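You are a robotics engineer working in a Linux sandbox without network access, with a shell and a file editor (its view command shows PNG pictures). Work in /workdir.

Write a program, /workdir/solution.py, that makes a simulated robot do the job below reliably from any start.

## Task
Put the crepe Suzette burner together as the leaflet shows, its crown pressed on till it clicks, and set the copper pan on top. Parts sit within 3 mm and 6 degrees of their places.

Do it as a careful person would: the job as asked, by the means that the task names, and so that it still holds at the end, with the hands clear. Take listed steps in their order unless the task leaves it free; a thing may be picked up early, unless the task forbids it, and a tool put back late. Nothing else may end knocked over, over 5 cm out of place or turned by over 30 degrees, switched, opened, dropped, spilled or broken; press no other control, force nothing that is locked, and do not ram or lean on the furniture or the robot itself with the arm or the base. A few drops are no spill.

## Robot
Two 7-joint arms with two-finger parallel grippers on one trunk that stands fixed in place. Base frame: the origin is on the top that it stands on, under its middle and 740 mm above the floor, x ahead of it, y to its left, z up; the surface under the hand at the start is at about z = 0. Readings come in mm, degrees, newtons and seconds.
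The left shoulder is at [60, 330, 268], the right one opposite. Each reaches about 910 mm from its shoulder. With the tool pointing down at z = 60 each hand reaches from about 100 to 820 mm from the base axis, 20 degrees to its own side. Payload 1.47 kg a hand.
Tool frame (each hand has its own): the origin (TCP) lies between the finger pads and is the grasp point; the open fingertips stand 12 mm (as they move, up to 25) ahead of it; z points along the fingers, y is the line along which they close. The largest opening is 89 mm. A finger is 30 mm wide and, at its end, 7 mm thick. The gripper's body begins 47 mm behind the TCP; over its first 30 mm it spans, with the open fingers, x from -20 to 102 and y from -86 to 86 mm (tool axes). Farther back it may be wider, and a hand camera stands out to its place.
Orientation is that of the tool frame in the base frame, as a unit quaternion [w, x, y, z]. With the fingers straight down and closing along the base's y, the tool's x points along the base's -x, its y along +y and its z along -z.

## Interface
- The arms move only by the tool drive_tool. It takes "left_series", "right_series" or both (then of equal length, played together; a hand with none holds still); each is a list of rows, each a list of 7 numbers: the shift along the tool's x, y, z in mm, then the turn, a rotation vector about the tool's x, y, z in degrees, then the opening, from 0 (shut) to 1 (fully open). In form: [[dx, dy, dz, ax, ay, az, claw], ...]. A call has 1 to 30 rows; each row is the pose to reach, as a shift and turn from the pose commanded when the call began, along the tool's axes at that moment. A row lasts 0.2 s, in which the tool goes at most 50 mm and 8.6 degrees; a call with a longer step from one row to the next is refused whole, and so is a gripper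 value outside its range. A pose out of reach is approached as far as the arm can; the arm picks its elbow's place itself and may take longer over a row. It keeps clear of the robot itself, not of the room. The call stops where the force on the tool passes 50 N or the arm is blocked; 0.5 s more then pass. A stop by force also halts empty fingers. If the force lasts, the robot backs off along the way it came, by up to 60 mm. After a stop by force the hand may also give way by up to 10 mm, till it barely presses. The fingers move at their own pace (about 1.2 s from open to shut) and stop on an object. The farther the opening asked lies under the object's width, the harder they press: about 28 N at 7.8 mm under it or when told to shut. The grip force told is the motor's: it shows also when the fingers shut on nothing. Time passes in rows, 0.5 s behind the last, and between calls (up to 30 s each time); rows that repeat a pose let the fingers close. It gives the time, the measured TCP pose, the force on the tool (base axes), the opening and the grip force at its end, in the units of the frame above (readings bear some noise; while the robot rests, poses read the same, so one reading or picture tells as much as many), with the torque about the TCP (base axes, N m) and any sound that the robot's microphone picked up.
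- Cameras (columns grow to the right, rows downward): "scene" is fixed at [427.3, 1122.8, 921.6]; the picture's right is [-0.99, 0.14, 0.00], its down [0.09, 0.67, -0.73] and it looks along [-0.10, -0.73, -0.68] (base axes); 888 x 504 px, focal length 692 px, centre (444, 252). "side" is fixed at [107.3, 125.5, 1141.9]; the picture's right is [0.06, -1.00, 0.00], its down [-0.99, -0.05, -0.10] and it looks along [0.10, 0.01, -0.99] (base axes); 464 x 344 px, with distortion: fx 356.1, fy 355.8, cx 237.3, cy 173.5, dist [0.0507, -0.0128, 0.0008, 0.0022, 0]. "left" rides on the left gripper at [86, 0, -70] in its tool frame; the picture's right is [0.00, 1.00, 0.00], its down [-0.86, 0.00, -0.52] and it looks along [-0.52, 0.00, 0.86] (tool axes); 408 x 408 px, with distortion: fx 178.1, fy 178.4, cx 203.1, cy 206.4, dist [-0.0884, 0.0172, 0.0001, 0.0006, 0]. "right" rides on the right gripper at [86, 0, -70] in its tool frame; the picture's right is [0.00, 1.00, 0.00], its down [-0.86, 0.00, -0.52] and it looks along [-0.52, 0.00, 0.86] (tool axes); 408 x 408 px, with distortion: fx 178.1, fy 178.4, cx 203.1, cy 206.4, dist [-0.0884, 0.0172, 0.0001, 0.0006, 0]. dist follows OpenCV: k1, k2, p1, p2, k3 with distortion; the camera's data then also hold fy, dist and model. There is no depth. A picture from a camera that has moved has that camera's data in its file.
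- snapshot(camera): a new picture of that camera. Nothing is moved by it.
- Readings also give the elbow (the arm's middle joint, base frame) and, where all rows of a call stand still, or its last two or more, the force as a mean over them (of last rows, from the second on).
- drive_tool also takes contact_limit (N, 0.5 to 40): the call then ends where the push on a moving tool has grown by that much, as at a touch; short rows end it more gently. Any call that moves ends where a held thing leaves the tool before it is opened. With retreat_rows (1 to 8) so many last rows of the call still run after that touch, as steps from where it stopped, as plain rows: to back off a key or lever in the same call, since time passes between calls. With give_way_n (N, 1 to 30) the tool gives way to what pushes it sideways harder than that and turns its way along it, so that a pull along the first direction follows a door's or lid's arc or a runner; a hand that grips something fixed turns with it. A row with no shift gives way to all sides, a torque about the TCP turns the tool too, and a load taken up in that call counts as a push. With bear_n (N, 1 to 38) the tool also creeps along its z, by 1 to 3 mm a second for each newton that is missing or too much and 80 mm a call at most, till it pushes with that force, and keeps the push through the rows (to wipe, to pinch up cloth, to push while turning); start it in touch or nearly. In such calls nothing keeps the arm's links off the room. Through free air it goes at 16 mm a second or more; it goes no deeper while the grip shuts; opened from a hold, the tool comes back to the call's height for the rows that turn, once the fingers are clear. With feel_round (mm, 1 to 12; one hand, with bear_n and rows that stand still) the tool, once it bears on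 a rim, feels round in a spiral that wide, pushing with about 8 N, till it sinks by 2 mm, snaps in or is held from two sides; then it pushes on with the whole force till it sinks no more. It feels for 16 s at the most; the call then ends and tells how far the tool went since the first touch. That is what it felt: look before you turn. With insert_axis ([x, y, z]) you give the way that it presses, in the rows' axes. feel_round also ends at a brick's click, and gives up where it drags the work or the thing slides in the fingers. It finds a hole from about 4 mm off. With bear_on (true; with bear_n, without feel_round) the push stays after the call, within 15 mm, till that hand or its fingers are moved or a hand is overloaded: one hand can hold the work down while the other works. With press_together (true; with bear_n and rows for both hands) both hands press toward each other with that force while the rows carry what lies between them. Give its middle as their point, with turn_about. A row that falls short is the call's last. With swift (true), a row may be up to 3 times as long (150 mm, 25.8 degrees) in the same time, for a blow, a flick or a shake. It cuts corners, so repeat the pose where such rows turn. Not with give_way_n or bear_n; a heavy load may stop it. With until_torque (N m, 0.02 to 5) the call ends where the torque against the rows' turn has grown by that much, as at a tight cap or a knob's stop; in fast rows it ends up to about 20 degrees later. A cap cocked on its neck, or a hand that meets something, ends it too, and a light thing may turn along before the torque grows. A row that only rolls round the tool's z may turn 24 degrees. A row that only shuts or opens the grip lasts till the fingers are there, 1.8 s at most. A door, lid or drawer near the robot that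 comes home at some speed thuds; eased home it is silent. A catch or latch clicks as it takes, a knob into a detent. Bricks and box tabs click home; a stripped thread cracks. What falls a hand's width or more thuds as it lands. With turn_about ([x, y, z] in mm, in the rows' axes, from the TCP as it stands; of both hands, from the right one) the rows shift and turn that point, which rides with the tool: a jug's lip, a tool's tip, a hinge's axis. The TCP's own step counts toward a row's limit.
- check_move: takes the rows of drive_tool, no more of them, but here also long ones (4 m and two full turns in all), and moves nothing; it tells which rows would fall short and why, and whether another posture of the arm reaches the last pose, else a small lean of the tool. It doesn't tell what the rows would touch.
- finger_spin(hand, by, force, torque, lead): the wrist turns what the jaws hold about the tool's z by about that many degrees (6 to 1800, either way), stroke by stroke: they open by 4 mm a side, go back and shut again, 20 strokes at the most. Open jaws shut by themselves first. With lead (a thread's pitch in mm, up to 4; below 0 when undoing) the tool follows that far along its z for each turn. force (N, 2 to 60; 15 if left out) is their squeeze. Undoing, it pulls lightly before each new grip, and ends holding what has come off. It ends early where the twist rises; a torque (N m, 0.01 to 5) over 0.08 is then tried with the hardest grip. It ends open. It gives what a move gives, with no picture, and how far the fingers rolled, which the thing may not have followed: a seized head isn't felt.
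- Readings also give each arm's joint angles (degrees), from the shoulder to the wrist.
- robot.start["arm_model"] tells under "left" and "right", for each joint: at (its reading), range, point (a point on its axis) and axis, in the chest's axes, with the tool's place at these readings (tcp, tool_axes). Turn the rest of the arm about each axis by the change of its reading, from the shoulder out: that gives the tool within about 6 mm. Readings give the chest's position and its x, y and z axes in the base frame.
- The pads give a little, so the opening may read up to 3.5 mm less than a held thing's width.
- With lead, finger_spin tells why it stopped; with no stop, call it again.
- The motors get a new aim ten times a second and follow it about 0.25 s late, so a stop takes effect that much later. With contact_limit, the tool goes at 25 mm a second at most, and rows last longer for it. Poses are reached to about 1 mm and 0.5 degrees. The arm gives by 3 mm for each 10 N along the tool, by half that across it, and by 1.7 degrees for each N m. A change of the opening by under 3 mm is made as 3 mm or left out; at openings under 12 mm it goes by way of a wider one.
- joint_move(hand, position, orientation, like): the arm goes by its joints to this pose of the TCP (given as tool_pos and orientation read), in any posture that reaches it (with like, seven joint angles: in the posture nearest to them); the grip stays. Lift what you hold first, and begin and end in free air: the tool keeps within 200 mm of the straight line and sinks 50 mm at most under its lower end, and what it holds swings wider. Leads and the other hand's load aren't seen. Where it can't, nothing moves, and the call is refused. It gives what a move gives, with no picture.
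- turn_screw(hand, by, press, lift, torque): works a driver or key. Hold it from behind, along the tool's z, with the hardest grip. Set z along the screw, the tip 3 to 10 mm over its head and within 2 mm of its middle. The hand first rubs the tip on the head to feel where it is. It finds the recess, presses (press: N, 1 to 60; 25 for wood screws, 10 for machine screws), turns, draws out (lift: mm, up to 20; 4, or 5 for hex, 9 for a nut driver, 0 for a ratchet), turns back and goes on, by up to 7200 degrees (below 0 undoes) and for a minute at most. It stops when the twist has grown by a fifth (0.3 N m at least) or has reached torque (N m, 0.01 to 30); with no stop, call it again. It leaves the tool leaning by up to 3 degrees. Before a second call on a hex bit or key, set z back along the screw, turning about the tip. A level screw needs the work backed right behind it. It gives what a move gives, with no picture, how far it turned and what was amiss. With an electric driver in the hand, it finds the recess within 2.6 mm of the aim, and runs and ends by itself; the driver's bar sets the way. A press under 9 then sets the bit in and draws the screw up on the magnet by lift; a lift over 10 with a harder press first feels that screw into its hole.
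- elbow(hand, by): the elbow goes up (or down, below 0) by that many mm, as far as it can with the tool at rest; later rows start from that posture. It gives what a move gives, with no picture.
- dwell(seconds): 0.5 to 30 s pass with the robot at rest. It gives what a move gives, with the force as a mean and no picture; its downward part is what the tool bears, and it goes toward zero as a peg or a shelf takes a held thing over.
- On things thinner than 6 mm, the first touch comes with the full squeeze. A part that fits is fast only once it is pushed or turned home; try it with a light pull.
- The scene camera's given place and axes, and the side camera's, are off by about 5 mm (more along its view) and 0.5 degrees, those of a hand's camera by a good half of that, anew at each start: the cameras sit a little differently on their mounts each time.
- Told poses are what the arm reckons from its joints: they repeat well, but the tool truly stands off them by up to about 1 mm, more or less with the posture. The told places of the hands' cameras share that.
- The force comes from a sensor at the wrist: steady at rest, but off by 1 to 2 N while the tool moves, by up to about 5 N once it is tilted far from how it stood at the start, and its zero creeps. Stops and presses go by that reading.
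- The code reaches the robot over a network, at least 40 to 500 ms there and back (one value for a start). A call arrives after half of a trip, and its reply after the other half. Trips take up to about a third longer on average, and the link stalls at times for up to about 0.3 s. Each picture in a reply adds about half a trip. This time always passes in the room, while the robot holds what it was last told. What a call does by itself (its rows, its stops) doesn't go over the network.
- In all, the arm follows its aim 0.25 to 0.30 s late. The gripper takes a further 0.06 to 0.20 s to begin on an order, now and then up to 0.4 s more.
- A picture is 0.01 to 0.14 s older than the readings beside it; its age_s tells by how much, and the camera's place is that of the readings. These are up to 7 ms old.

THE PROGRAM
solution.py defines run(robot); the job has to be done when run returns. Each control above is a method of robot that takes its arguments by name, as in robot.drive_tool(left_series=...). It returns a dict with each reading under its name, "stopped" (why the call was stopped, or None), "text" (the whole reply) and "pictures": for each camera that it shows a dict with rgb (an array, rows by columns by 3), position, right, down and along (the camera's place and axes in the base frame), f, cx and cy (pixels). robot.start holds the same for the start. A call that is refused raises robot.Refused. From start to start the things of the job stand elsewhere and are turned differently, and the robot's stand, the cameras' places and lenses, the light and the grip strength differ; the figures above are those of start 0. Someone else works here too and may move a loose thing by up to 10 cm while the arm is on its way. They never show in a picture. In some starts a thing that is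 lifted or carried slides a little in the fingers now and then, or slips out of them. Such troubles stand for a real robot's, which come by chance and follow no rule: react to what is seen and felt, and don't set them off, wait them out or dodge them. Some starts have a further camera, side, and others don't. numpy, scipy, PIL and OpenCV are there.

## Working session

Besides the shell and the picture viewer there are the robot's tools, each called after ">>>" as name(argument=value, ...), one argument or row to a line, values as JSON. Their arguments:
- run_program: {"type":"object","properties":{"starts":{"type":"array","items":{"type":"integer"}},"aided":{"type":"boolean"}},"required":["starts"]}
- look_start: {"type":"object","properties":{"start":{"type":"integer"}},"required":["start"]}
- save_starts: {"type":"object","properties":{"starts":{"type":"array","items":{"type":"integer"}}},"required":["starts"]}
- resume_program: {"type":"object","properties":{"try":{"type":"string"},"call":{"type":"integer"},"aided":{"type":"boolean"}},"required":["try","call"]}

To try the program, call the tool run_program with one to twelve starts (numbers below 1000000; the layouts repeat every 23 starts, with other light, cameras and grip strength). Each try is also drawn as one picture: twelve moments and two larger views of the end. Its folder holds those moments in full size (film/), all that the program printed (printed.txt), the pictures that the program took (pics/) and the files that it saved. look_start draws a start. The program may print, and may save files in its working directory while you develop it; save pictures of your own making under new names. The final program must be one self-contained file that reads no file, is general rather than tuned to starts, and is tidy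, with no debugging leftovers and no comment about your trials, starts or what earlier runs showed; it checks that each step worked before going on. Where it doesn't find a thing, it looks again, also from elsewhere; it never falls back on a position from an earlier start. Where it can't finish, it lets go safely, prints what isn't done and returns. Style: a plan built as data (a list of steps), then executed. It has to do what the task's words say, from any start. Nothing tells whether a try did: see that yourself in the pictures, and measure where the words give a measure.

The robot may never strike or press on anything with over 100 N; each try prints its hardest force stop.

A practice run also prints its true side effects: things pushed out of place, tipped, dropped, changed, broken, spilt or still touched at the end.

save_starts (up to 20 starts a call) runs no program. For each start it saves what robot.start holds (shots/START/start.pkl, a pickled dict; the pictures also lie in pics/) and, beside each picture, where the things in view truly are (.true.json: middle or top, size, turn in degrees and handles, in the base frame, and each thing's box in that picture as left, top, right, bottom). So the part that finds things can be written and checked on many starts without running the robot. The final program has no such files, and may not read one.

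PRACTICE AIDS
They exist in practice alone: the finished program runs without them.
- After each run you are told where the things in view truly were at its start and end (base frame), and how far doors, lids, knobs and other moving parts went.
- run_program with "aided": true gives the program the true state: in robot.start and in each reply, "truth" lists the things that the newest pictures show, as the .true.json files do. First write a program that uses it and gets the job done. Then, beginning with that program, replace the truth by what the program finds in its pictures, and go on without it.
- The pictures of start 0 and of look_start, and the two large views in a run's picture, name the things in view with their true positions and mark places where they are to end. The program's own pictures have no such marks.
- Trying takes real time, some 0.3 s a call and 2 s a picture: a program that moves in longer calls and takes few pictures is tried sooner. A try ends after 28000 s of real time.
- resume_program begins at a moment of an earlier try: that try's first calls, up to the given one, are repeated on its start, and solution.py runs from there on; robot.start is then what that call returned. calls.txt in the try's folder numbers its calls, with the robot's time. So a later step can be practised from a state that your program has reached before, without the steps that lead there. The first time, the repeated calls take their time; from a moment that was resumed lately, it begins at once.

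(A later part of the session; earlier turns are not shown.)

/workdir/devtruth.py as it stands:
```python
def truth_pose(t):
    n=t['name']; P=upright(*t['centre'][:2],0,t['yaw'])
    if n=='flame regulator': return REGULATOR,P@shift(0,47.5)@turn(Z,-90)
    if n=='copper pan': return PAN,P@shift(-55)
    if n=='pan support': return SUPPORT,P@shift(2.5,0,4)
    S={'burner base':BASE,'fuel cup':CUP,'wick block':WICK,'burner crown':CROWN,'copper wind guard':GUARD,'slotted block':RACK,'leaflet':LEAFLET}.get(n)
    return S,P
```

```bash
cd /workdir && cat src/i_plan.py
```

```text
# ----------------------------------------------------------------------------
# The steps of the job. Each can be begun again from wherever a trouble left it.
# ----------------------------------------------------------------------------

ATTEMPTS = 7
TOLERANCE, TURN_TOLERANCE = 2.7, 5.0  # a part that sits further off its place is fitted anew
CENTRED, ALIGNED = 1.5, 3.0           # and the pan is nudged till it sits as well as this
REGULATOR_SEAT, PAN_SEAT = upright(0, 0, 65, -90), shift(z=112)
HANDLE_ROOM, MOST_SLIDE = 14.0, 44.0
CLICK = "snap"


class Step:
    def put_aside(self, cell):
        """Set down safely whatever the step has in hand."""


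class FindLeaflet(Step):
    """The leaflet and the wall behind it bound the space that the arms may use."""

    title = "find the leaflet"

    def do(self, cell):
        views = [cell.view(*shown) for shown in cell.robot.start["pictures"].items()]
        for nod in (20, -40, 20, None):
            chart = Chart(views, (-300, -1000), (1200, 1000), 6.0)
            allowed = between(length(chart.places), 300, 950) & (chart.places[..., X] > 0)
            pose, likeness = chart.candidates(LEAFLET, allowed, 1)[0]
            if likeness > 0.6:
                cell.things.append(Thing(LEAFLET, fit(LEAFLET, pose, views, level(5, 2, 2)).pose))
                return
            if nod:
                for hand in cell.hands:
                    hand.glide(hand.pose @ turn(Y, nod), contact_limit=TOUCH)
                views += [cell.look(hand.name) for hand in cell.hands]
        raise Trouble("the leaflet is nowhere to be seen")


class FindParts(Step):
    title = "find the parts"

    def __init__(self):
        self.missing = [BASE, PAN, GUARD, RACK, CROWN, WICK, REGULATOR, CUP]
        self.bearings = cycle([(80, 15, -50), (110, 50, -20), (95, 30, -5)])
        self.views = []

    def do(self, cell):
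        self.views += cell.sweep(next(self.bearings))
        chart, allowed = cell.table_chart(self.views)
        for closely in (False, False, True):
            for shape in list(self.missing):
                thing = Thing(shape, UPRIGHT)
                found, rival, *_ = leads = cell.pick_out(thing, chart, allowed)
                sure = found.promise > max(PROMISING, rival.promise + LEAD)
                if closely and not sure:
                    found = cell.close_in(thing, leads)
                    sure = found.merit > FOUND
                if sure:
                    cell.things.append(Thing(shape, found.pose))
                    self.missing.remove(shape)
        if self.missing:
            raise Trouble(f"the {self.missing[0].name} is nowhere to be seen")
        self.views.clear()
        rack = cell.thing(RACK)
        cell.things += [Thing(SUPPORT, rack.pose @ slot @ shift(2.5), rack) for slot in SLOTS]


@dataclass
class Inspect(Step):
    title: str
    shape: Shape

    def do(self, cell):
        cell.inspect(cell.thing(self.shape))


@dataclass
class Fitting(Step):
    """Take a part, set it in its place on the burner and see that it sits there."""

    title: str
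    shape: Shape
    seat: np.ndarray  # its pose on the base
    mate: Shape       # the part that it has to fit
    hover: float      # it is brought to this height above its seat
    poise: float      # and lined up at this one

    def __post_init__(self):
        self.hold = self.aside = None
        self.failed, self.attempts = [], 0

    def middle(self, cell):
        """The base's pose, shifted under the part's mate, wherever that has come to sit."""
        base, mate = cell.thing(BASE), cell.thing(self.mate)
        return upright(*mate.pose[:2, 3], base.pose[Z, 3], yaw_of((mate if self.mate.period else base).pose))

    def place(self, cell):
        return Thing(self.shape, self.middle(cell) @ self.seat, cell.thing(BASE))

    def choices(self, cell):
        """Lists of the poses in which the part may end, the better list first."""
        return [turns_of(self.shape, self.place(cell).pose)]

    def plan_hold(self, cell, parts, places, hover, most):
        return Hold.easiest(cell, parts, places, hover, self.failed, most)

    def do(self, cell):
        self.attempts += 1
        try:
            if not self.hold or not self.hold.part.fitted:
                self.bring(cell)
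            self.check(cell)
        except Lost as lost:
            if self.hold and lost.thing is self.hold.part and not lost.thing.bearer:
                self.guess_fall(cell, lost.thing)
            raise
        except Trouble:
            self.failed += [self.hold] if self.hold else []
            self.put_aside(cell)
            raise

    def guess_fall(self, cell, part):
        """A part that has slipped out right over its old place or its new one is first looked for there."""
        for place in (self.aside, self.place(cell)):
            if place.bearer and length((part.pose - place.pose)[:2, 3]) < 15:
                part.ride_on(place.bearer)
                part.pose, part.fitted = place.pose, place is not self.aside

    def fetch(self, cell):
        """Take the part up. If no hand can bring it to its place in one go, it is first set aside."""
        for tries in (1, 2, 3):
            parts = [self.hold.part] if self.hold else [
                thing for thing in cell.things if thing.shape is self.shape and not thing.fitted]
            for places in self.choices(cell)[:tries]:
                hold = self.plan_hold(cell, parts, places, self.hover, FAIR_COST)
                if hold:
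                    self.hold, self.seat = hold, inverse(self.middle(cell)) @ hold.goal
                    if not self.aside or not (hold.part.bearer or self.shape.propped(hold.part.pose)):
                        self.aside = Thing(self.shape, hold.part.pose, hold.part.bearer)
                    hold.take_up(wary=self.attempts <= ATTEMPTS // 2)
                    return
            for attitude in (UPRIGHT, self.shape.attitude(parts[0].pose)):
                hold = hold or self.plan_hold(cell, parts, cell.free_places(parts[0], attitude), HIGH, 3 * FAIR_COST)
            if hold:
                self.hold, self.aside = hold, Thing(self.shape, hold.goal)
                hold.take_up(wary=False)
                self.put_aside(cell)
            elif not parts[0].bearer:
                cell.draw_out(parts[0])
            self.failed = []
        raise Trouble(f"no hand can bring the {self.shape.name} to its place")

    def bring(self, cell):
        if not self.hold or not self.hold.hand.load:
            self.fetch(cell)
        self.hold.hand.heard = ""
        if not self.hold.set_down(self.place(cell), self.hover, self.poise):
            raise Trouble(f"the {self.shape.name} does not go in")
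        self.hold.let_go(cell.thing(BASE))
        self.hold.part.pose, self.hold.part.fitted = self.place(cell).pose, True

    def last_looks(self, cell):
        hand = self.hold.hand
        if hand.pose[Z, 3] > hand.free_height - CLOSE_LOOK:
            yield from cell.look_over(hand, cell.thing(BASE).pose[:3, 3], (210, 210))
        else:
            for height in (CLOSE_LOOK, self.hover - 10):
                hand.rise(height)
                yield cell.look(hand.name)

    def misfit(self, cell):
        """See how the part has come to sit. Gives its pose in the frame of its place."""
        part, base, views = self.hold.part, cell.thing(BASE), list(self.last_looks(cell))
        part.ride_on(None)
        try:
            views = cell.anchored(base, views)
        finally:
            part.ride_on(base)
        found = cell.seating(part, views)
        if found.score < SURE:
            raise Lost(part)
        part.pose = found.pose
        return inverse(self.place(cell).pose) @ found.pose

    def check(self, cell):
        off = self.misfit(cell)
        if (length(off[:2, 3]) > TOLERANCE or off[Z, 3] > HOME or lean_of(off) > TURN_TOLERANCE
                or self.shape.period and abs(yaw_of(off)) > TURN_TOLERANCE):
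            self.hold.part.fitted = False
            if self.shape.tips:
                cell.find_again(self.hold.part)
            raise Trouble(f"the {self.shape.name} does not sit right")

    def put_aside(self, cell):
        if self.hold and self.hold.hand.load:
            try:
                self.hold.set_down(self.aside, HIGH, 25)
            except Lost:
                raise
            except Trouble:
                self.hold.lower()
            self.hold.let_go(self.aside.bearer)
            self.hold.hand.withdraw()


class PanFitting(Fitting):
    def choices(self, cell):
        """The handle points as in the leaflet if there is room for it, else any way in which there is."""
        poses = [self.middle(cell) @ turn(Z, yaw) @ PAN_SEAT for yaw in range(0, 360, 20)]
        as_shown = [poses[:1]] if cell.handle_room(PAN, poses[0]) > HANDLE_ROOM - 5 else []
        return as_shown + [[pose for pose in poses if cell.handle_room(PAN, pose) > 35]]

    def plan_hold(self, cell, parts, places, hover, most):
        """The pan would work loose if it were tipped."""
        spurned = list(self.failed)
        for _ in range(4):
            hold = Hold.easiest(cell, parts, places, hover, spurned, most)
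            if hold is None or hold.keeps_level():
                return hold
            spurned.append(hold)
        return None

    def last_looks(self, cell):
        """From above the pan hides the burner, so it is looked at aslant."""
        return cell.look_over(self.hold.hand, cell.thing(BASE).pose[:3, 3], (210, 210, 210), (-0.4, -0.2, -0.7))

    def misfit(self, cell):
        """Nothing centres the pan but the hand, so it is nudged by whatever it is off."""
        off = super().misfit(cell)
        for _ in range(4):
            goal = self.hold.part.pose @ inverse(upright(*off[:2, 3], 0, yaw_of(off)))
            settled = length(off[:2, 3]) < CENTRED and abs(yaw_of(off)) < ALIGNED
            if settled or lean_of(off) > TURN_TOLERANCE or not self.hold.nudge_to(goal):
                break
            off = super().misfit(cell)
        return off


class MakeRoom(Step):
    """Slide the base a little by its ring, if a handle would otherwise meet the robot or the leaflet."""

    title = "make room for the handles"

    def __init__(self):
        self.moved = np.zeros(3)

    def do(self, cell):
        base = cell.thing(BASE)
        for _ in range(2):
            slide = self.best_slide(cell, base)
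            hold = slide.any() and Hold.easiest(cell, [base], [base.pose], CLOSE_LOOK, [], 2 * FAIR_COST)
            if hold:
                hold.seize()
                before = base.pose
                hold.slide(slide)
                self.moved += (base.pose - before)[:3, 3]

    def best_slide(self, cell, base):
        blocks = cell.stand + [block.placed(near.pose) for near in cell.neighbours(base) for block in near.shape.bulk]

        def drawback(slide):
            pose = frame(slide) @ base.pose
            gap = min(block.distance(carry(pose, circle(90, 10)[:, :3])).min() for block in blocks)
            return (2 * length(slide) + slide.any() * (max(50 - gap, 0) + 1000 * (gap < 8))
                    + 20 * max(HANDLE_ROOM - cell.handle_room(REGULATOR, pose @ REGULATOR_SEAT), 0)
                    + 130 * (cell.handle_room(PAN, pose @ PAN_SEAT) < HANDLE_ROOM))

        slides = [spin(Z, bearing) @ (distance, 0, 0) for bearing in range(0, 360, 15)
                  for distance in np.linspace(9, MOST_SLIDE - 0.1, 6)]
        return min([np.zeros(3)] + [slide for slide in slides if length(self.moved + slide) < MOST_SLIDE],
                   key=drawback)


class PressCrown(Step):
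    """Push on the crown with the fingertips, one to each side of the stem, unless it has clicked."""

    title = "press the crown on till it clicks"
    gap = 26.0

    def do(self, cell):
        crown = cell.thing(CROWN)
        if not any(CLICK in hand.heard for hand in cell.hands):
            self.press(cell, crown)
        crown.local[Z, 3] = 50

    def press(self, cell, crown):
        top = carry(crown.pose, (0, 0, 14))
        hand, touching = cell.reach_over(crown, top, self.gap)
        cell.measure(crown.bearer, [cell.look(hand.name)], level(3, 2))
        touching = frame(carry(crown.pose, (0, 0, 14)) - top) @ touching
        hand.glide(shift(z=4) @ touching, contact_limit=TOUCH)
        for push in (20, 38):
            hand.glide(shift(z=-18) @ touching, pace=1, contact_limit=push)
            hand.glide(shift(z=4) @ touching)
            if CLICK in hand.heard:
                return
        raise Trouble("the crown has not clicked")


class StandBack(Step):
    title = "take the hands away"

    def do(self, cell):
        for hand in cell.hands:
            cell.make_way(hand)


def build_plan():
    """The job, in the order of the leaflet's drawings."""
    return [
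        FindLeaflet(),
        FindParts(),
        Fitting("set the fuel cup in the base's ring", CUP, shift(z=24), BASE, hover=80, poise=16),
        Fitting("put the wick block in the cup", WICK, shift(z=28), CUP, hover=70, poise=38),
        Fitting("set the crown over the stem", CROWN, shift(z=52), WICK, hover=60, poise=36),
        PressCrown(),
        MakeRoom(),
        Fitting("lay the regulator on the crown", REGULATOR, REGULATOR_SEAT, WICK, hover=50, poise=26),
        Inspect("see where the wind guard has its window", GUARD),
        Fitting("set the wind guard over them", GUARD, shift(z=16), BASE, hover=95, poise=62),
        Inspect("see which way the pan supports face", RACK),
        *[Fitting(f"set pan support {number} in its notch", SUPPORT, turn(Z, notch) @ shift(58.5, 0, 70), GUARD,
                  hover=60, poise=37) for number, notch in enumerate(NOTCHES, 1)],
        PanFitting("set the pan on top", PAN, PAN_SEAT, BASE, hover=48, poise=15),
        StandBack(),
    ]


def carry_out(step, cell):
    """Do a step. After a trouble, look for whatever has gone astray and begin it again."""
    astray = None
    for _ in range(ATTEMPTS):
        try:
            if astray:
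                cell.find_again(astray)
                astray = None
            step.do(cell)
            return True
        except Trouble as trouble:
            print(f"{step.title}: {trouble}")
            if isinstance(trouble, Lost):
                astray = trouble.thing
            elif astray and not cell.wanted(astray):
                astray = None
    return False


def run(robot):
    cell, plan = Cell(robot), build_plan()
    for index, step in enumerate(plan):
        if not carry_out(step, cell):
            for wind_up in (step.put_aside, StandBack().do):
                with suppress(Trouble):
                    wind_up(cell)
            print("Not done:", "; ".join(left.title for left in plan[index:]))
            return
    print("The burner is put together and the pan is on top.")
```

```bash
cd /workdir && cat build.sh && ./build.sh final && awk 'length>120' solution.py | head; python -m pyflakes solution.py 2>&1 | head; python -c "import solution" && wc -l solution.py; ls; cat rs.py
```

```text
#!/bin/bash
cd /workdir
if [ "$1" = final ]; then cat src/*.py > solution.py; else cat src/*.py devtruth.py devhook.py $2 > solution.py; fi
python -c "exec(open('solution.py').read().replace(\"open('log.txt','w')\",'None'))" && wc -l solution.py
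2335 solution.py
python3.13: No module named pyflakes
2335 solution.py
HE.pkl
HV.pkl
bench.py
build.sh
ck.py
crop.py
dev.py
devfit.py
devhook.py
devlib.py
devtruth.py
drop.py
e1.py
e2.py
ed.py
exp1.py
fails
feas.py
ff.sh
fin.py
fit1.py
fit2.py
fit3.py
fp.py
fp2.py
geo.py
hb.py
hb2.py
hb_support0.pkl
hb_support1.pkl
hough.py
hv.py
ih.py
ih2.py
kin.py
lay.py
lay2.py
lg.sh
m1.py
m2.py
meas.py
mkres.py
mot.py
mot.sh
mot2.py
mot_out.txt
o0.pkl
o0.txt
o1.pkl
o1.txt
offs.py
ovl.py
ovl2.py
panfit.py
pantest.py
par.sh
pg.py
pics
pk.py
q1.py
q2.py
q3.py
q4.py
q4s.py
q5.py
res.py
rs.py
runs
sd.py
sg.py
shots
show.py
show_truth.py
sl.py
slips.py
solution.py
src
src_014
src_019
src_023
src_025
src_026
src_027
src_033
src_039
src_043
start0
sv.py
t1.py
t10.py
t11.py
t12.py
t2.py
t3.py
t4.py
t5.py
t6.py
t7.py
t8.py
t9.py
tb.py
v
import sys,re,glob
# rs.py RUNPREFIX : one-line-per-event summary
for d in sorted(glob.glob(f'runs/{sys.argv[1]}*'),key=lambda d:int(d.split('start')[1])):
    L=open(d+'/log.txt').read().split('\n'); o=[]; tries=0; step=''
    for i,l in enumerate(L):
        if ' ===== ' in l: tries=0; step=l.split('===== ')[1]
        if 'STOP stopped in row' in l: tries+=1
        if 'left the tool' in l or 'thud' in l: o.append('SLIP@'+l.split()[0]+l[l.index('['):l.index(']')+1].replace(' ',''))
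        if ' DROP ' in l: o.append('DROP:'+l.split('DROP ')[1].split(' [')[0].split()[-1])
        if 'REFUSED' in l: o.append('R')
        if 'Traceback' in l: o.append('CRASH '+L[-3][-100:])
        if ' DONE ' in l:
            e=re.search(r'err\[(\S+) (\S+) z(\S+)/(\S+) y(\S+) t',l); w=l.split()[2][:3]
            o.append(f"{w}{tries if tries!=1 else ''}"+(f"!{e[1]},{e[2]}" if e and max(abs(float(e[1])),abs(float(e[2])))>1.8 else '')+('*' if 'snap' in l else ''))
    print(d[5:],*o)
```

>>> run_program(
  starts=[96,97,98,99,100,101,102,103],
)

```text
start 96: the program ran to its end; ended at 671 s after 342 calls; force stops 0; side effects: none; picture: runs/044_start96/film.png
truly, at the start (base frame, mm): burner base middle [237.0, -324.0, 36.0], turned -96.0 degrees; fuel cup middle [286.0, 92.0, 18.0], turned 116.0 degrees; wick block middle [172.0, 9.0, 27.0], turned 44.0 degrees; flame regulator middle [179.0, -100.0, 8.0], turned -94.0 degrees; copper wind guard middle [425.0, -198.0, 42.0], turned -72.0 degrees; pan support middle [419.0, -14.0, 29.0], turned -103.0 degrees; pan support middle [463.0, -24.0, 29.0], turned -103.0 degrees; pan support middle [507.0, -34.0, 29.0], turned -103.0 degrees; copper pan middle [360.0, -571.0, 22.0], turned 178.0 degrees; burner crown middle [322.0, 264.0, 7.0], turned 56.0 degrees; slotted block middle [463.0, -26.0, 8.0], turned -103.0 degrees; leaflet middle [675.0, -313.0, 133.0], turned -90.0 degrees
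truly, at the end (base frame, mm): burner base middle [274.0, -322.0, 36.0], turned -92.0 degrees; fuel cup middle [274.0, -322.0, 42.0], turned -140.0 degrees; wick block middle [275.0, -323.0, 55.0], turned 132.0 degrees; flame regulator middle [228.0, -321.0, 72.0], turned -92.0 degrees; copper wind guard middle [275.0, -322.0, 58.0], turned -92.0 degrees; pan support middle [246.0, -370.0, 95.0], turned -122.0 degrees; pan support middle [332.0, -323.0, 95.0], turned -2.0 degrees; pan support middle [249.0, -273.0, 95.0], turned 118.0 degrees; copper pan middle [272.0, -377.0, 134.0], turned -92.0 degrees; burner crown middle [274.0, -322.0, 57.0], turned 115.0 degrees
The burner is put together and the pan is on top.

start 97: the program ran to its end; ended at 626 s after 310 calls; force stops 0; side effects: none; picture: runs/044_start97/film.png
truly, at the start (base frame, mm): burner base middle [245.0, -195.0, 36.0], turned -90.0 degrees; fuel cup middle [32.0, -124.0, 18.0], turned 78.0 degrees; wick block middle [312.0, 257.0, 27.0], turned 145.0 degrees; flame regulator middle [353.0, -3.0, 8.0], turned 113.0 degrees; copper wind guard middle [236.0, -383.0, 42.0], turned 86.0 degrees; pan support middle [241.0, 124.0, 29.0], turned -59.0 degrees; pan support middle [279.0, 147.0, 29.0], turned -59.0 degrees; pan support middle [318.0, 170.0, 29.0], turned -59.0 degrees; copper pan middle [199.0, -640.0, 22.0], turned 148.0 degrees; burner crown middle [172.0, -28.0, 7.0], turned -176.0 degrees; leaflet middle [567.0, -326.0, 133.0], turned -100.0 degrees; slotted block middle [280.0, 145.0, 8.0], turned -59.0 degrees
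truly, at the end (base frame, mm): burner base middle [245.0, -195.0, 36.0], turned -90.0 degrees; fuel cup middle [246.0, -196.0, 42.0], turned 153.0 degrees; wick block middle [245.0, -195.0, 55.0], turned 178.0 degrees; flame regulator middle [198.0, -196.0, 72.0], turned -89.0 degrees; copper wind guard middle [246.0, -196.0, 58.0], turned -89.0 degrees; pan support middle [302.0, -195.0, 95.0], turned 1.0 degrees; pan support middle [219.0, -244.0, 95.0], turned -119.0 degrees; pan support middle [217.0, -147.0, 95.0], turned 121.0 degrees; copper pan middle [246.0, -251.0, 134.0], turned -90.0 degrees; burner crown middle [246.0, -196.0, 57.0], turned 169.0 degrees
The burner is put together and the pan is on top.

start 98: the program ran to its end; ended at 674 s after 388 calls; force stops 0; side effects: none; picture: runs/044_start98/film.png
truly, at the start (base frame, mm): burner base middle [401.0, -54.0, 36.0], turned 85.0 degrees; fuel cup middle [110.0, 71.0, 18.0], turned -102.0 degrees; wick block middle [229.0, 90.0, 27.0], turned 136.0 degrees; flame regulator middle [356.0, 148.0, 8.0], turned 102.0 degrees; copper wind guard middle [510.0, 167.0, 42.0], turned 88.0 degrees; pan support middle [28.0, 155.0, 29.0], turned -35.0 degrees; pan support middle [54.0, 192.0, 29.0], turned -35.0 degrees; pan support middle [80.0, 229.0, 29.0], turned -35.0 degrees; copper pan middle [714.0, 11.0, 22.0], turned -101.0 degrees; burner crown middle [36.0, -209.0, 7.0], turned -106.0 degrees; leaflet middle [394.0, 359.0, 133.0], turned 4.0 degrees; slotted block middle [55.0, 191.0, 8.0], turned -35.0 degrees
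truly, at the end (base frame, mm): burner base middle [401.0, -54.0, 36.0], turned 85.0 degrees; fuel cup middle [401.0, -54.0, 42.0], turned -137.0 degrees; wick block middle [402.0, -54.0, 55.0], turned 93.0 degrees; flame regulator middle [449.0, -58.0, 72.0], turned 86.0 degrees; copper wind guard middle [401.0, -54.0, 58.0], turned 85.0 degrees; pan support middle [346.0, -49.0, 95.0], turned 175.0 degrees; pan support middle [434.0, -7.0, 95.0], turned 55.0 degrees; pan support middle [426.0, -104.0, 95.0], turned -64.0 degrees; copper pan middle [407.0, 0.0, 134.0], turned 84.0 degrees; burner crown middle [401.0, -54.0, 57.0], turned -110.0 degrees
find the parts: the flame regulator is nowhere to be seen
The burner is put together and the pan is on top.

start 99: the program ran to its end; ended at 525 s after 287 calls; force stops 0; side effects: none; picture: runs/044_start99/film.png
truly, at the start (base frame, mm): burner base middle [379.0, 211.0, 36.0], turned -24.0 degrees; fuel cup middle [199.0, 616.0, 18.0], turned 147.0 degrees; wick block middle [376.0, 633.0, 27.0], turned -50.0 degrees; flame regulator middle [92.0, 467.0, 8.0], turned -151.0 degrees; copper wind guard middle [540.0, 6.0, 42.0], turned 174.0 degrees; pan support middle [316.0, 548.0, 29.0], turned -114.0 degrees; pan support middle [357.0, 530.0, 29.0], turned -114.0 degrees; pan support middle [398.0, 512.0, 29.0], turned -114.0 degrees; copper pan middle [435.0, -229.0, 22.0], turned 22.0 degrees; burner crown middle [521.0, 587.0, 7.0], turned -161.0 degrees; leaflet middle [639.0, 312.0, 133.0], turned -87.0 degrees
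truly, at the end (base frame, mm): burner base middle [379.0, 211.0, 36.0], turned -24.0 degrees; fuel cup middle [380.0, 211.0, 42.0], turned 92.0 degrees; wick block middle [379.0, 211.0, 55.0], turned -89.0 degrees; flame regulator middle [360.0, 168.0, 72.0], turned -23.0 degrees; copper wind guard middle [380.0, 211.0, 58.0], turned -23.0 degrees; pan support middle [325.0, 203.0, 95.0], turned -173.0 degrees; pan support middle [403.0, 262.0, 95.0], turned 66.0 degrees; pan support middle [414.0, 166.0, 95.0], turned -53.0 degrees; copper pan middle [429.0, 189.0, 134.0], turned -24.0 degrees; burner crown middle [380.0, 211.0, 57.0], turned 45.0 degrees; slotted block middle [356.0, 528.0, 8.0], turned -114.0 degrees
The burner is put together and the pan is on top.

start 100: the program ran to its end; ended at 580 s after 308 calls; force stops 0; side effects: none; picture: runs/044_start100/film.png
truly, at the start (base frame, mm): burner base middle [205.0, -108.0, 36.0], turned 35.0 degrees; fuel cup middle [0.0, 189.0, 18.0], turned 12.0 degrees; wick block middle [391.0, 311.0, 27.0], turned 110.0 degrees; flame regulator middle [429.0, -143.0, 8.0], turned -2.0 degrees; copper wind guard middle [210.0, -325.0, 42.0], turned 100.0 degrees; pan support middle [313.0, 172.0, 29.0], turned -118.0 degrees; pan support middle [353.0, 151.0, 29.0], turned -118.0 degrees; pan support middle [393.0, 130.0, 29.0], turned -118.0 degrees; copper pan middle [196.0, -559.0, 22.0], turned -163.0 degrees; burner crown middle [175.0, 109.0, 7.0], turned -131.0 degrees; leaflet middle [608.0, -210.0, 133.0], turned -91.0 degrees; slotted block middle [352.0, 149.0, 8.0], turned -118.0 degrees
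truly, at the end (base frame, mm): burner base middle [205.0, -108.0, 36.0], turned 35.0 degrees; fuel cup middle [205.0, -109.0, 42.0], turned 91.0 degrees; wick block middle [205.0, -108.0, 55.0], turned 39.0 degrees; flame regulator middle [233.0, -147.0, 72.0], turned 35.0 degrees; copper wind guard middle [206.0, -108.0, 58.0], turned 35.0 degrees; pan support middle [182.0, -160.0, 95.0], turned -114.0 degrees; pan support middle [262.0, -103.0, 95.0], turned 5.0 degrees; pan support middle [174.0, -63.0, 95.0], turned 125.0 degrees; copper pan middle [251.0, -76.0, 134.0], turned 35.0 degrees; burner crown middle [205.0, -109.0, 57.0], turned -110.0 degrees
The burner is put together and the pan is on top.

start 101: the program ran to its end; ended at 629 s after 345 calls; force stops 0; side effects: none; picture: runs/044_start101/film.png
truly, at the start (base frame, mm): burner base middle [403.0, -289.0, 36.0], turned 8.0 degrees; fuel cup middle [203.0, 265.0, 18.0], turned 114.0 degrees; wick block middle [163.0, 84.0, 27.0], turned 23.0 degrees; flame regulator middle [340.0, 5.0, 8.0], turned -87.0 degrees; copper wind guard middle [85.0, -178.0, 42.0], turned -167.0 degrees; pan support middle [290.0, 178.0, 29.0], turned -84.0 degrees; pan support middle [335.0, 183.0, 29.0], turned -84.0 degrees; pan support middle [380.0, 188.0, 29.0], turned -84.0 degrees; copper pan middle [204.0, -546.0, 22.0], turned -154.0 degrees; burner crown middle [28.0, 208.0, 7.0], turned -130.0 degrees; leaflet middle [623.0, -94.0, 133.0], turned -91.0 degrees; can of fruit middle [657.0, -620.0, 58.0], turned -96.0 degrees; slotted block middle [335.0, 181.0, 8.0], turned -84.0 degrees
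truly, at the end (base frame, mm): burner base middle [392.0, -278.0, 36.0], turned 7.0 degrees; fuel cup middle [392.0, -278.0, 42.0], turned 55.0 degrees; wick block middle [393.0, -278.0, 55.0], turned 32.0 degrees; flame regulator middle [398.0, -324.0, 72.0], turned 7.0 degrees; copper wind guard middle [393.0, -278.0, 58.0], turned 7.0 degrees; pan support middle [386.0, -222.0, 95.0], turned 97.0 degrees; pan support middle [445.0, -299.0, 95.0], turned -23.0 degrees; pan support middle [348.0, -312.0, 95.0], turned -143.0 degrees; copper pan middle [446.0, -271.0, 134.0], turned 7.0 degrees; burner crown middle [392.0, -278.0, 57.0], turned 147.0 degrees
set the fuel cup in the base's ring: the fuel cup is not where it was
The burner is put together and the pan is on top.

start 102: the program ran to its end; ended at 546 s after 296 calls; force stops 0; side effects: none; picture: runs/044_start102/film.png
truly, at the start (base frame, mm): burner base middle [404.0, 157.0, 36.0], turned -54.0 degrees; fuel cup middle [232.0, 235.0, 18.0], turned 68.0 degrees; wick block middle [403.0, 645.0, 27.0], turned -116.0 degrees; flame regulator middle [491.0, 439.0, 8.0], turned -160.0 degrees; copper wind guard middle [179.0, -31.0, 42.0], turned -146.0 degrees; pan support middle [278.0, 384.0, 29.0], turned -85.0 degrees; pan support middle [323.0, 388.0, 29.0], turned -85.0 degrees; pan support middle [367.0, 392.0, 29.0], turned -85.0 degrees; copper pan middle [358.0, -331.0, 22.0], turned -75.0 degrees; burner crown middle [250.0, 492.0, 7.0], turned 33.0 degrees; leaflet middle [674.0, 159.0, 133.0], turned -89.0 degrees; slotted block middle [323.0, 386.0, 8.0], turned -85.0 degrees
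truly, at the end (base frame, mm): burner base middle [404.0, 157.0, 36.0], turned -54.0 degrees; fuel cup middle [404.0, 157.0, 42.0], turned 75.0 degrees; wick block middle [405.0, 157.0, 55.0], turned -170.0 degrees; flame regulator middle [367.0, 129.0, 72.0], turned -53.0 degrees; copper wind guard middle [404.0, 157.0, 58.0], turned -54.0 degrees; pan support middle [353.0, 180.0, 95.0], turned 157.0 degrees; pan support middle [411.0, 102.0, 95.0], turned -83.0 degrees; pan support middle [450.0, 190.0, 95.0], turned 37.0 degrees; copper pan middle [436.0, 114.0, 134.0], turned -54.0 degrees; burner crown middle [404.0, 157.0, 57.0], turned 10.0 degrees; slotted block middle [323.0, 386.0, 8.0], turned -85.0 degrees
The burner is put together and the pan is on top.

start 103: the program ran to its end; ended at 588 s after 293 calls; force stops 0; side effects: none; picture: runs/044_start103/film.png
truly, at the start (base frame, mm): burner base middle [364.0, 155.0, 36.0], turned 94.0 degrees; fuel cup middle [122.0, 134.0, 18.0], turned -29.0 degrees; wick block middle [162.0, 482.0, 27.0], turned -89.0 degrees; flame regulator middle [207.0, 239.0, 8.0], turned 179.0 degrees; copper wind guard middle [180.0, -46.0, 42.0], turned -112.0 degrees; pan support middle [349.0, 325.0, 29.0], turned -90.0 degrees; pan support middle [394.0, 325.0, 29.0], turned -90.0 degrees; pan support middle [439.0, 325.0, 29.0], turned -90.0 degrees; copper pan middle [327.0, -387.0, 22.0], turned -177.0 degrees; burner crown middle [364.0, 424.0, 7.0], turned 37.0 degrees; leaflet middle [602.0, 20.0, 133.0], turned -87.0 degrees; slotted block middle [394.0, 323.0, 8.0], turned -90.0 degrees; bag of sugar middle [657.0, 620.0, 69.0], turned -100.0 degrees
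truly, at the end (base frame, mm): burner base middle [364.0, 155.0, 36.0], turned 94.0 degrees; fuel cup middle [364.0, 155.0, 42.0], turned -131.0 degrees; flame regulator middle [413.0, 159.0, 72.0], turned 93.0 degrees; copper wind guard middle [364.0, 155.0, 58.0], turned 94.0 degrees; pan support middle [396.0, 109.0, 95.0], turned -56.0 degrees; pan support middle [308.0, 151.0, 95.0], turned -176.0 degrees; pan support middle [389.0, 205.0, 95.0], turned 63.0 degrees; copper pan middle [362.0, 210.0, 134.0], turned 94.0 degrees; burner crown middle [364.0, 155.0, 57.0], turned -22.0 degrees; slotted block middle [394.0, 323.0, 8.0], turned -90.0 degrees
The burner is put together and the pan is on top.
```

```bash
cd /workdir && ls runs/044_start96 && cat runs/044_start96/printed.txt && tail -5 runs/044_start96/calls.txt | cut -c1-300; cat fin.py | head -40
```

```text
calls.txt
film
film.png
pics
printed.txt
solution.py
The burner is put together and the pan is on top.
338 658.6 s joint_move
339 658.9 s snapshot
340 664.4 s joint_move
341 664.8 s snapshot
342 671.3 s joint_move
import pickle,glob,sys,re,numpy as np,os
for d in sorted(glob.glob('runs/'+sys.argv[1]+'*')):
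    ns=sorted(int(re.search(r'v(\d+)',os.path.basename(f))[1]) for f in glob.glob(d+'/v*.pkl'))
    if not ns: continue
    seq=[]
    for n in ns[len(ns)//2:]:
        T=pickle.load(open(f'{d}/v{n}.pkl','rb'))['truth'] or []
        b=[t for t in T if t['name']=='burner base']
        if not b: continue
        b=b[0]; row=[]
        for t in T:
            if t['name']=='pan support' and 85<t['centre'][2]<101 and np.hypot(*np.subtract(t['centre'],b['centre'])[:2])<70:
                v=np.subtract(t['centre'],b['centre'])[:2]; a=(np.degrees(np.arctan2(v[1],v[0]))-b['yaw'])%360
                row.append((round(a/30)*30,round(float(np.hypot(*v))),t['centre'][2],t['tilt']))
        seq.append(sorted(row))
    mx={}
    for r in seq:
        for a,rad,z,t in r: mx.setdefault(a,[]).append((t,rad))
    print(d[5:],*[f"{a}: max t{max(v)[0]} last t{v[-1][0]} r{v[-1][1]}" for a,v in mx.items()],sep=' | ')
```

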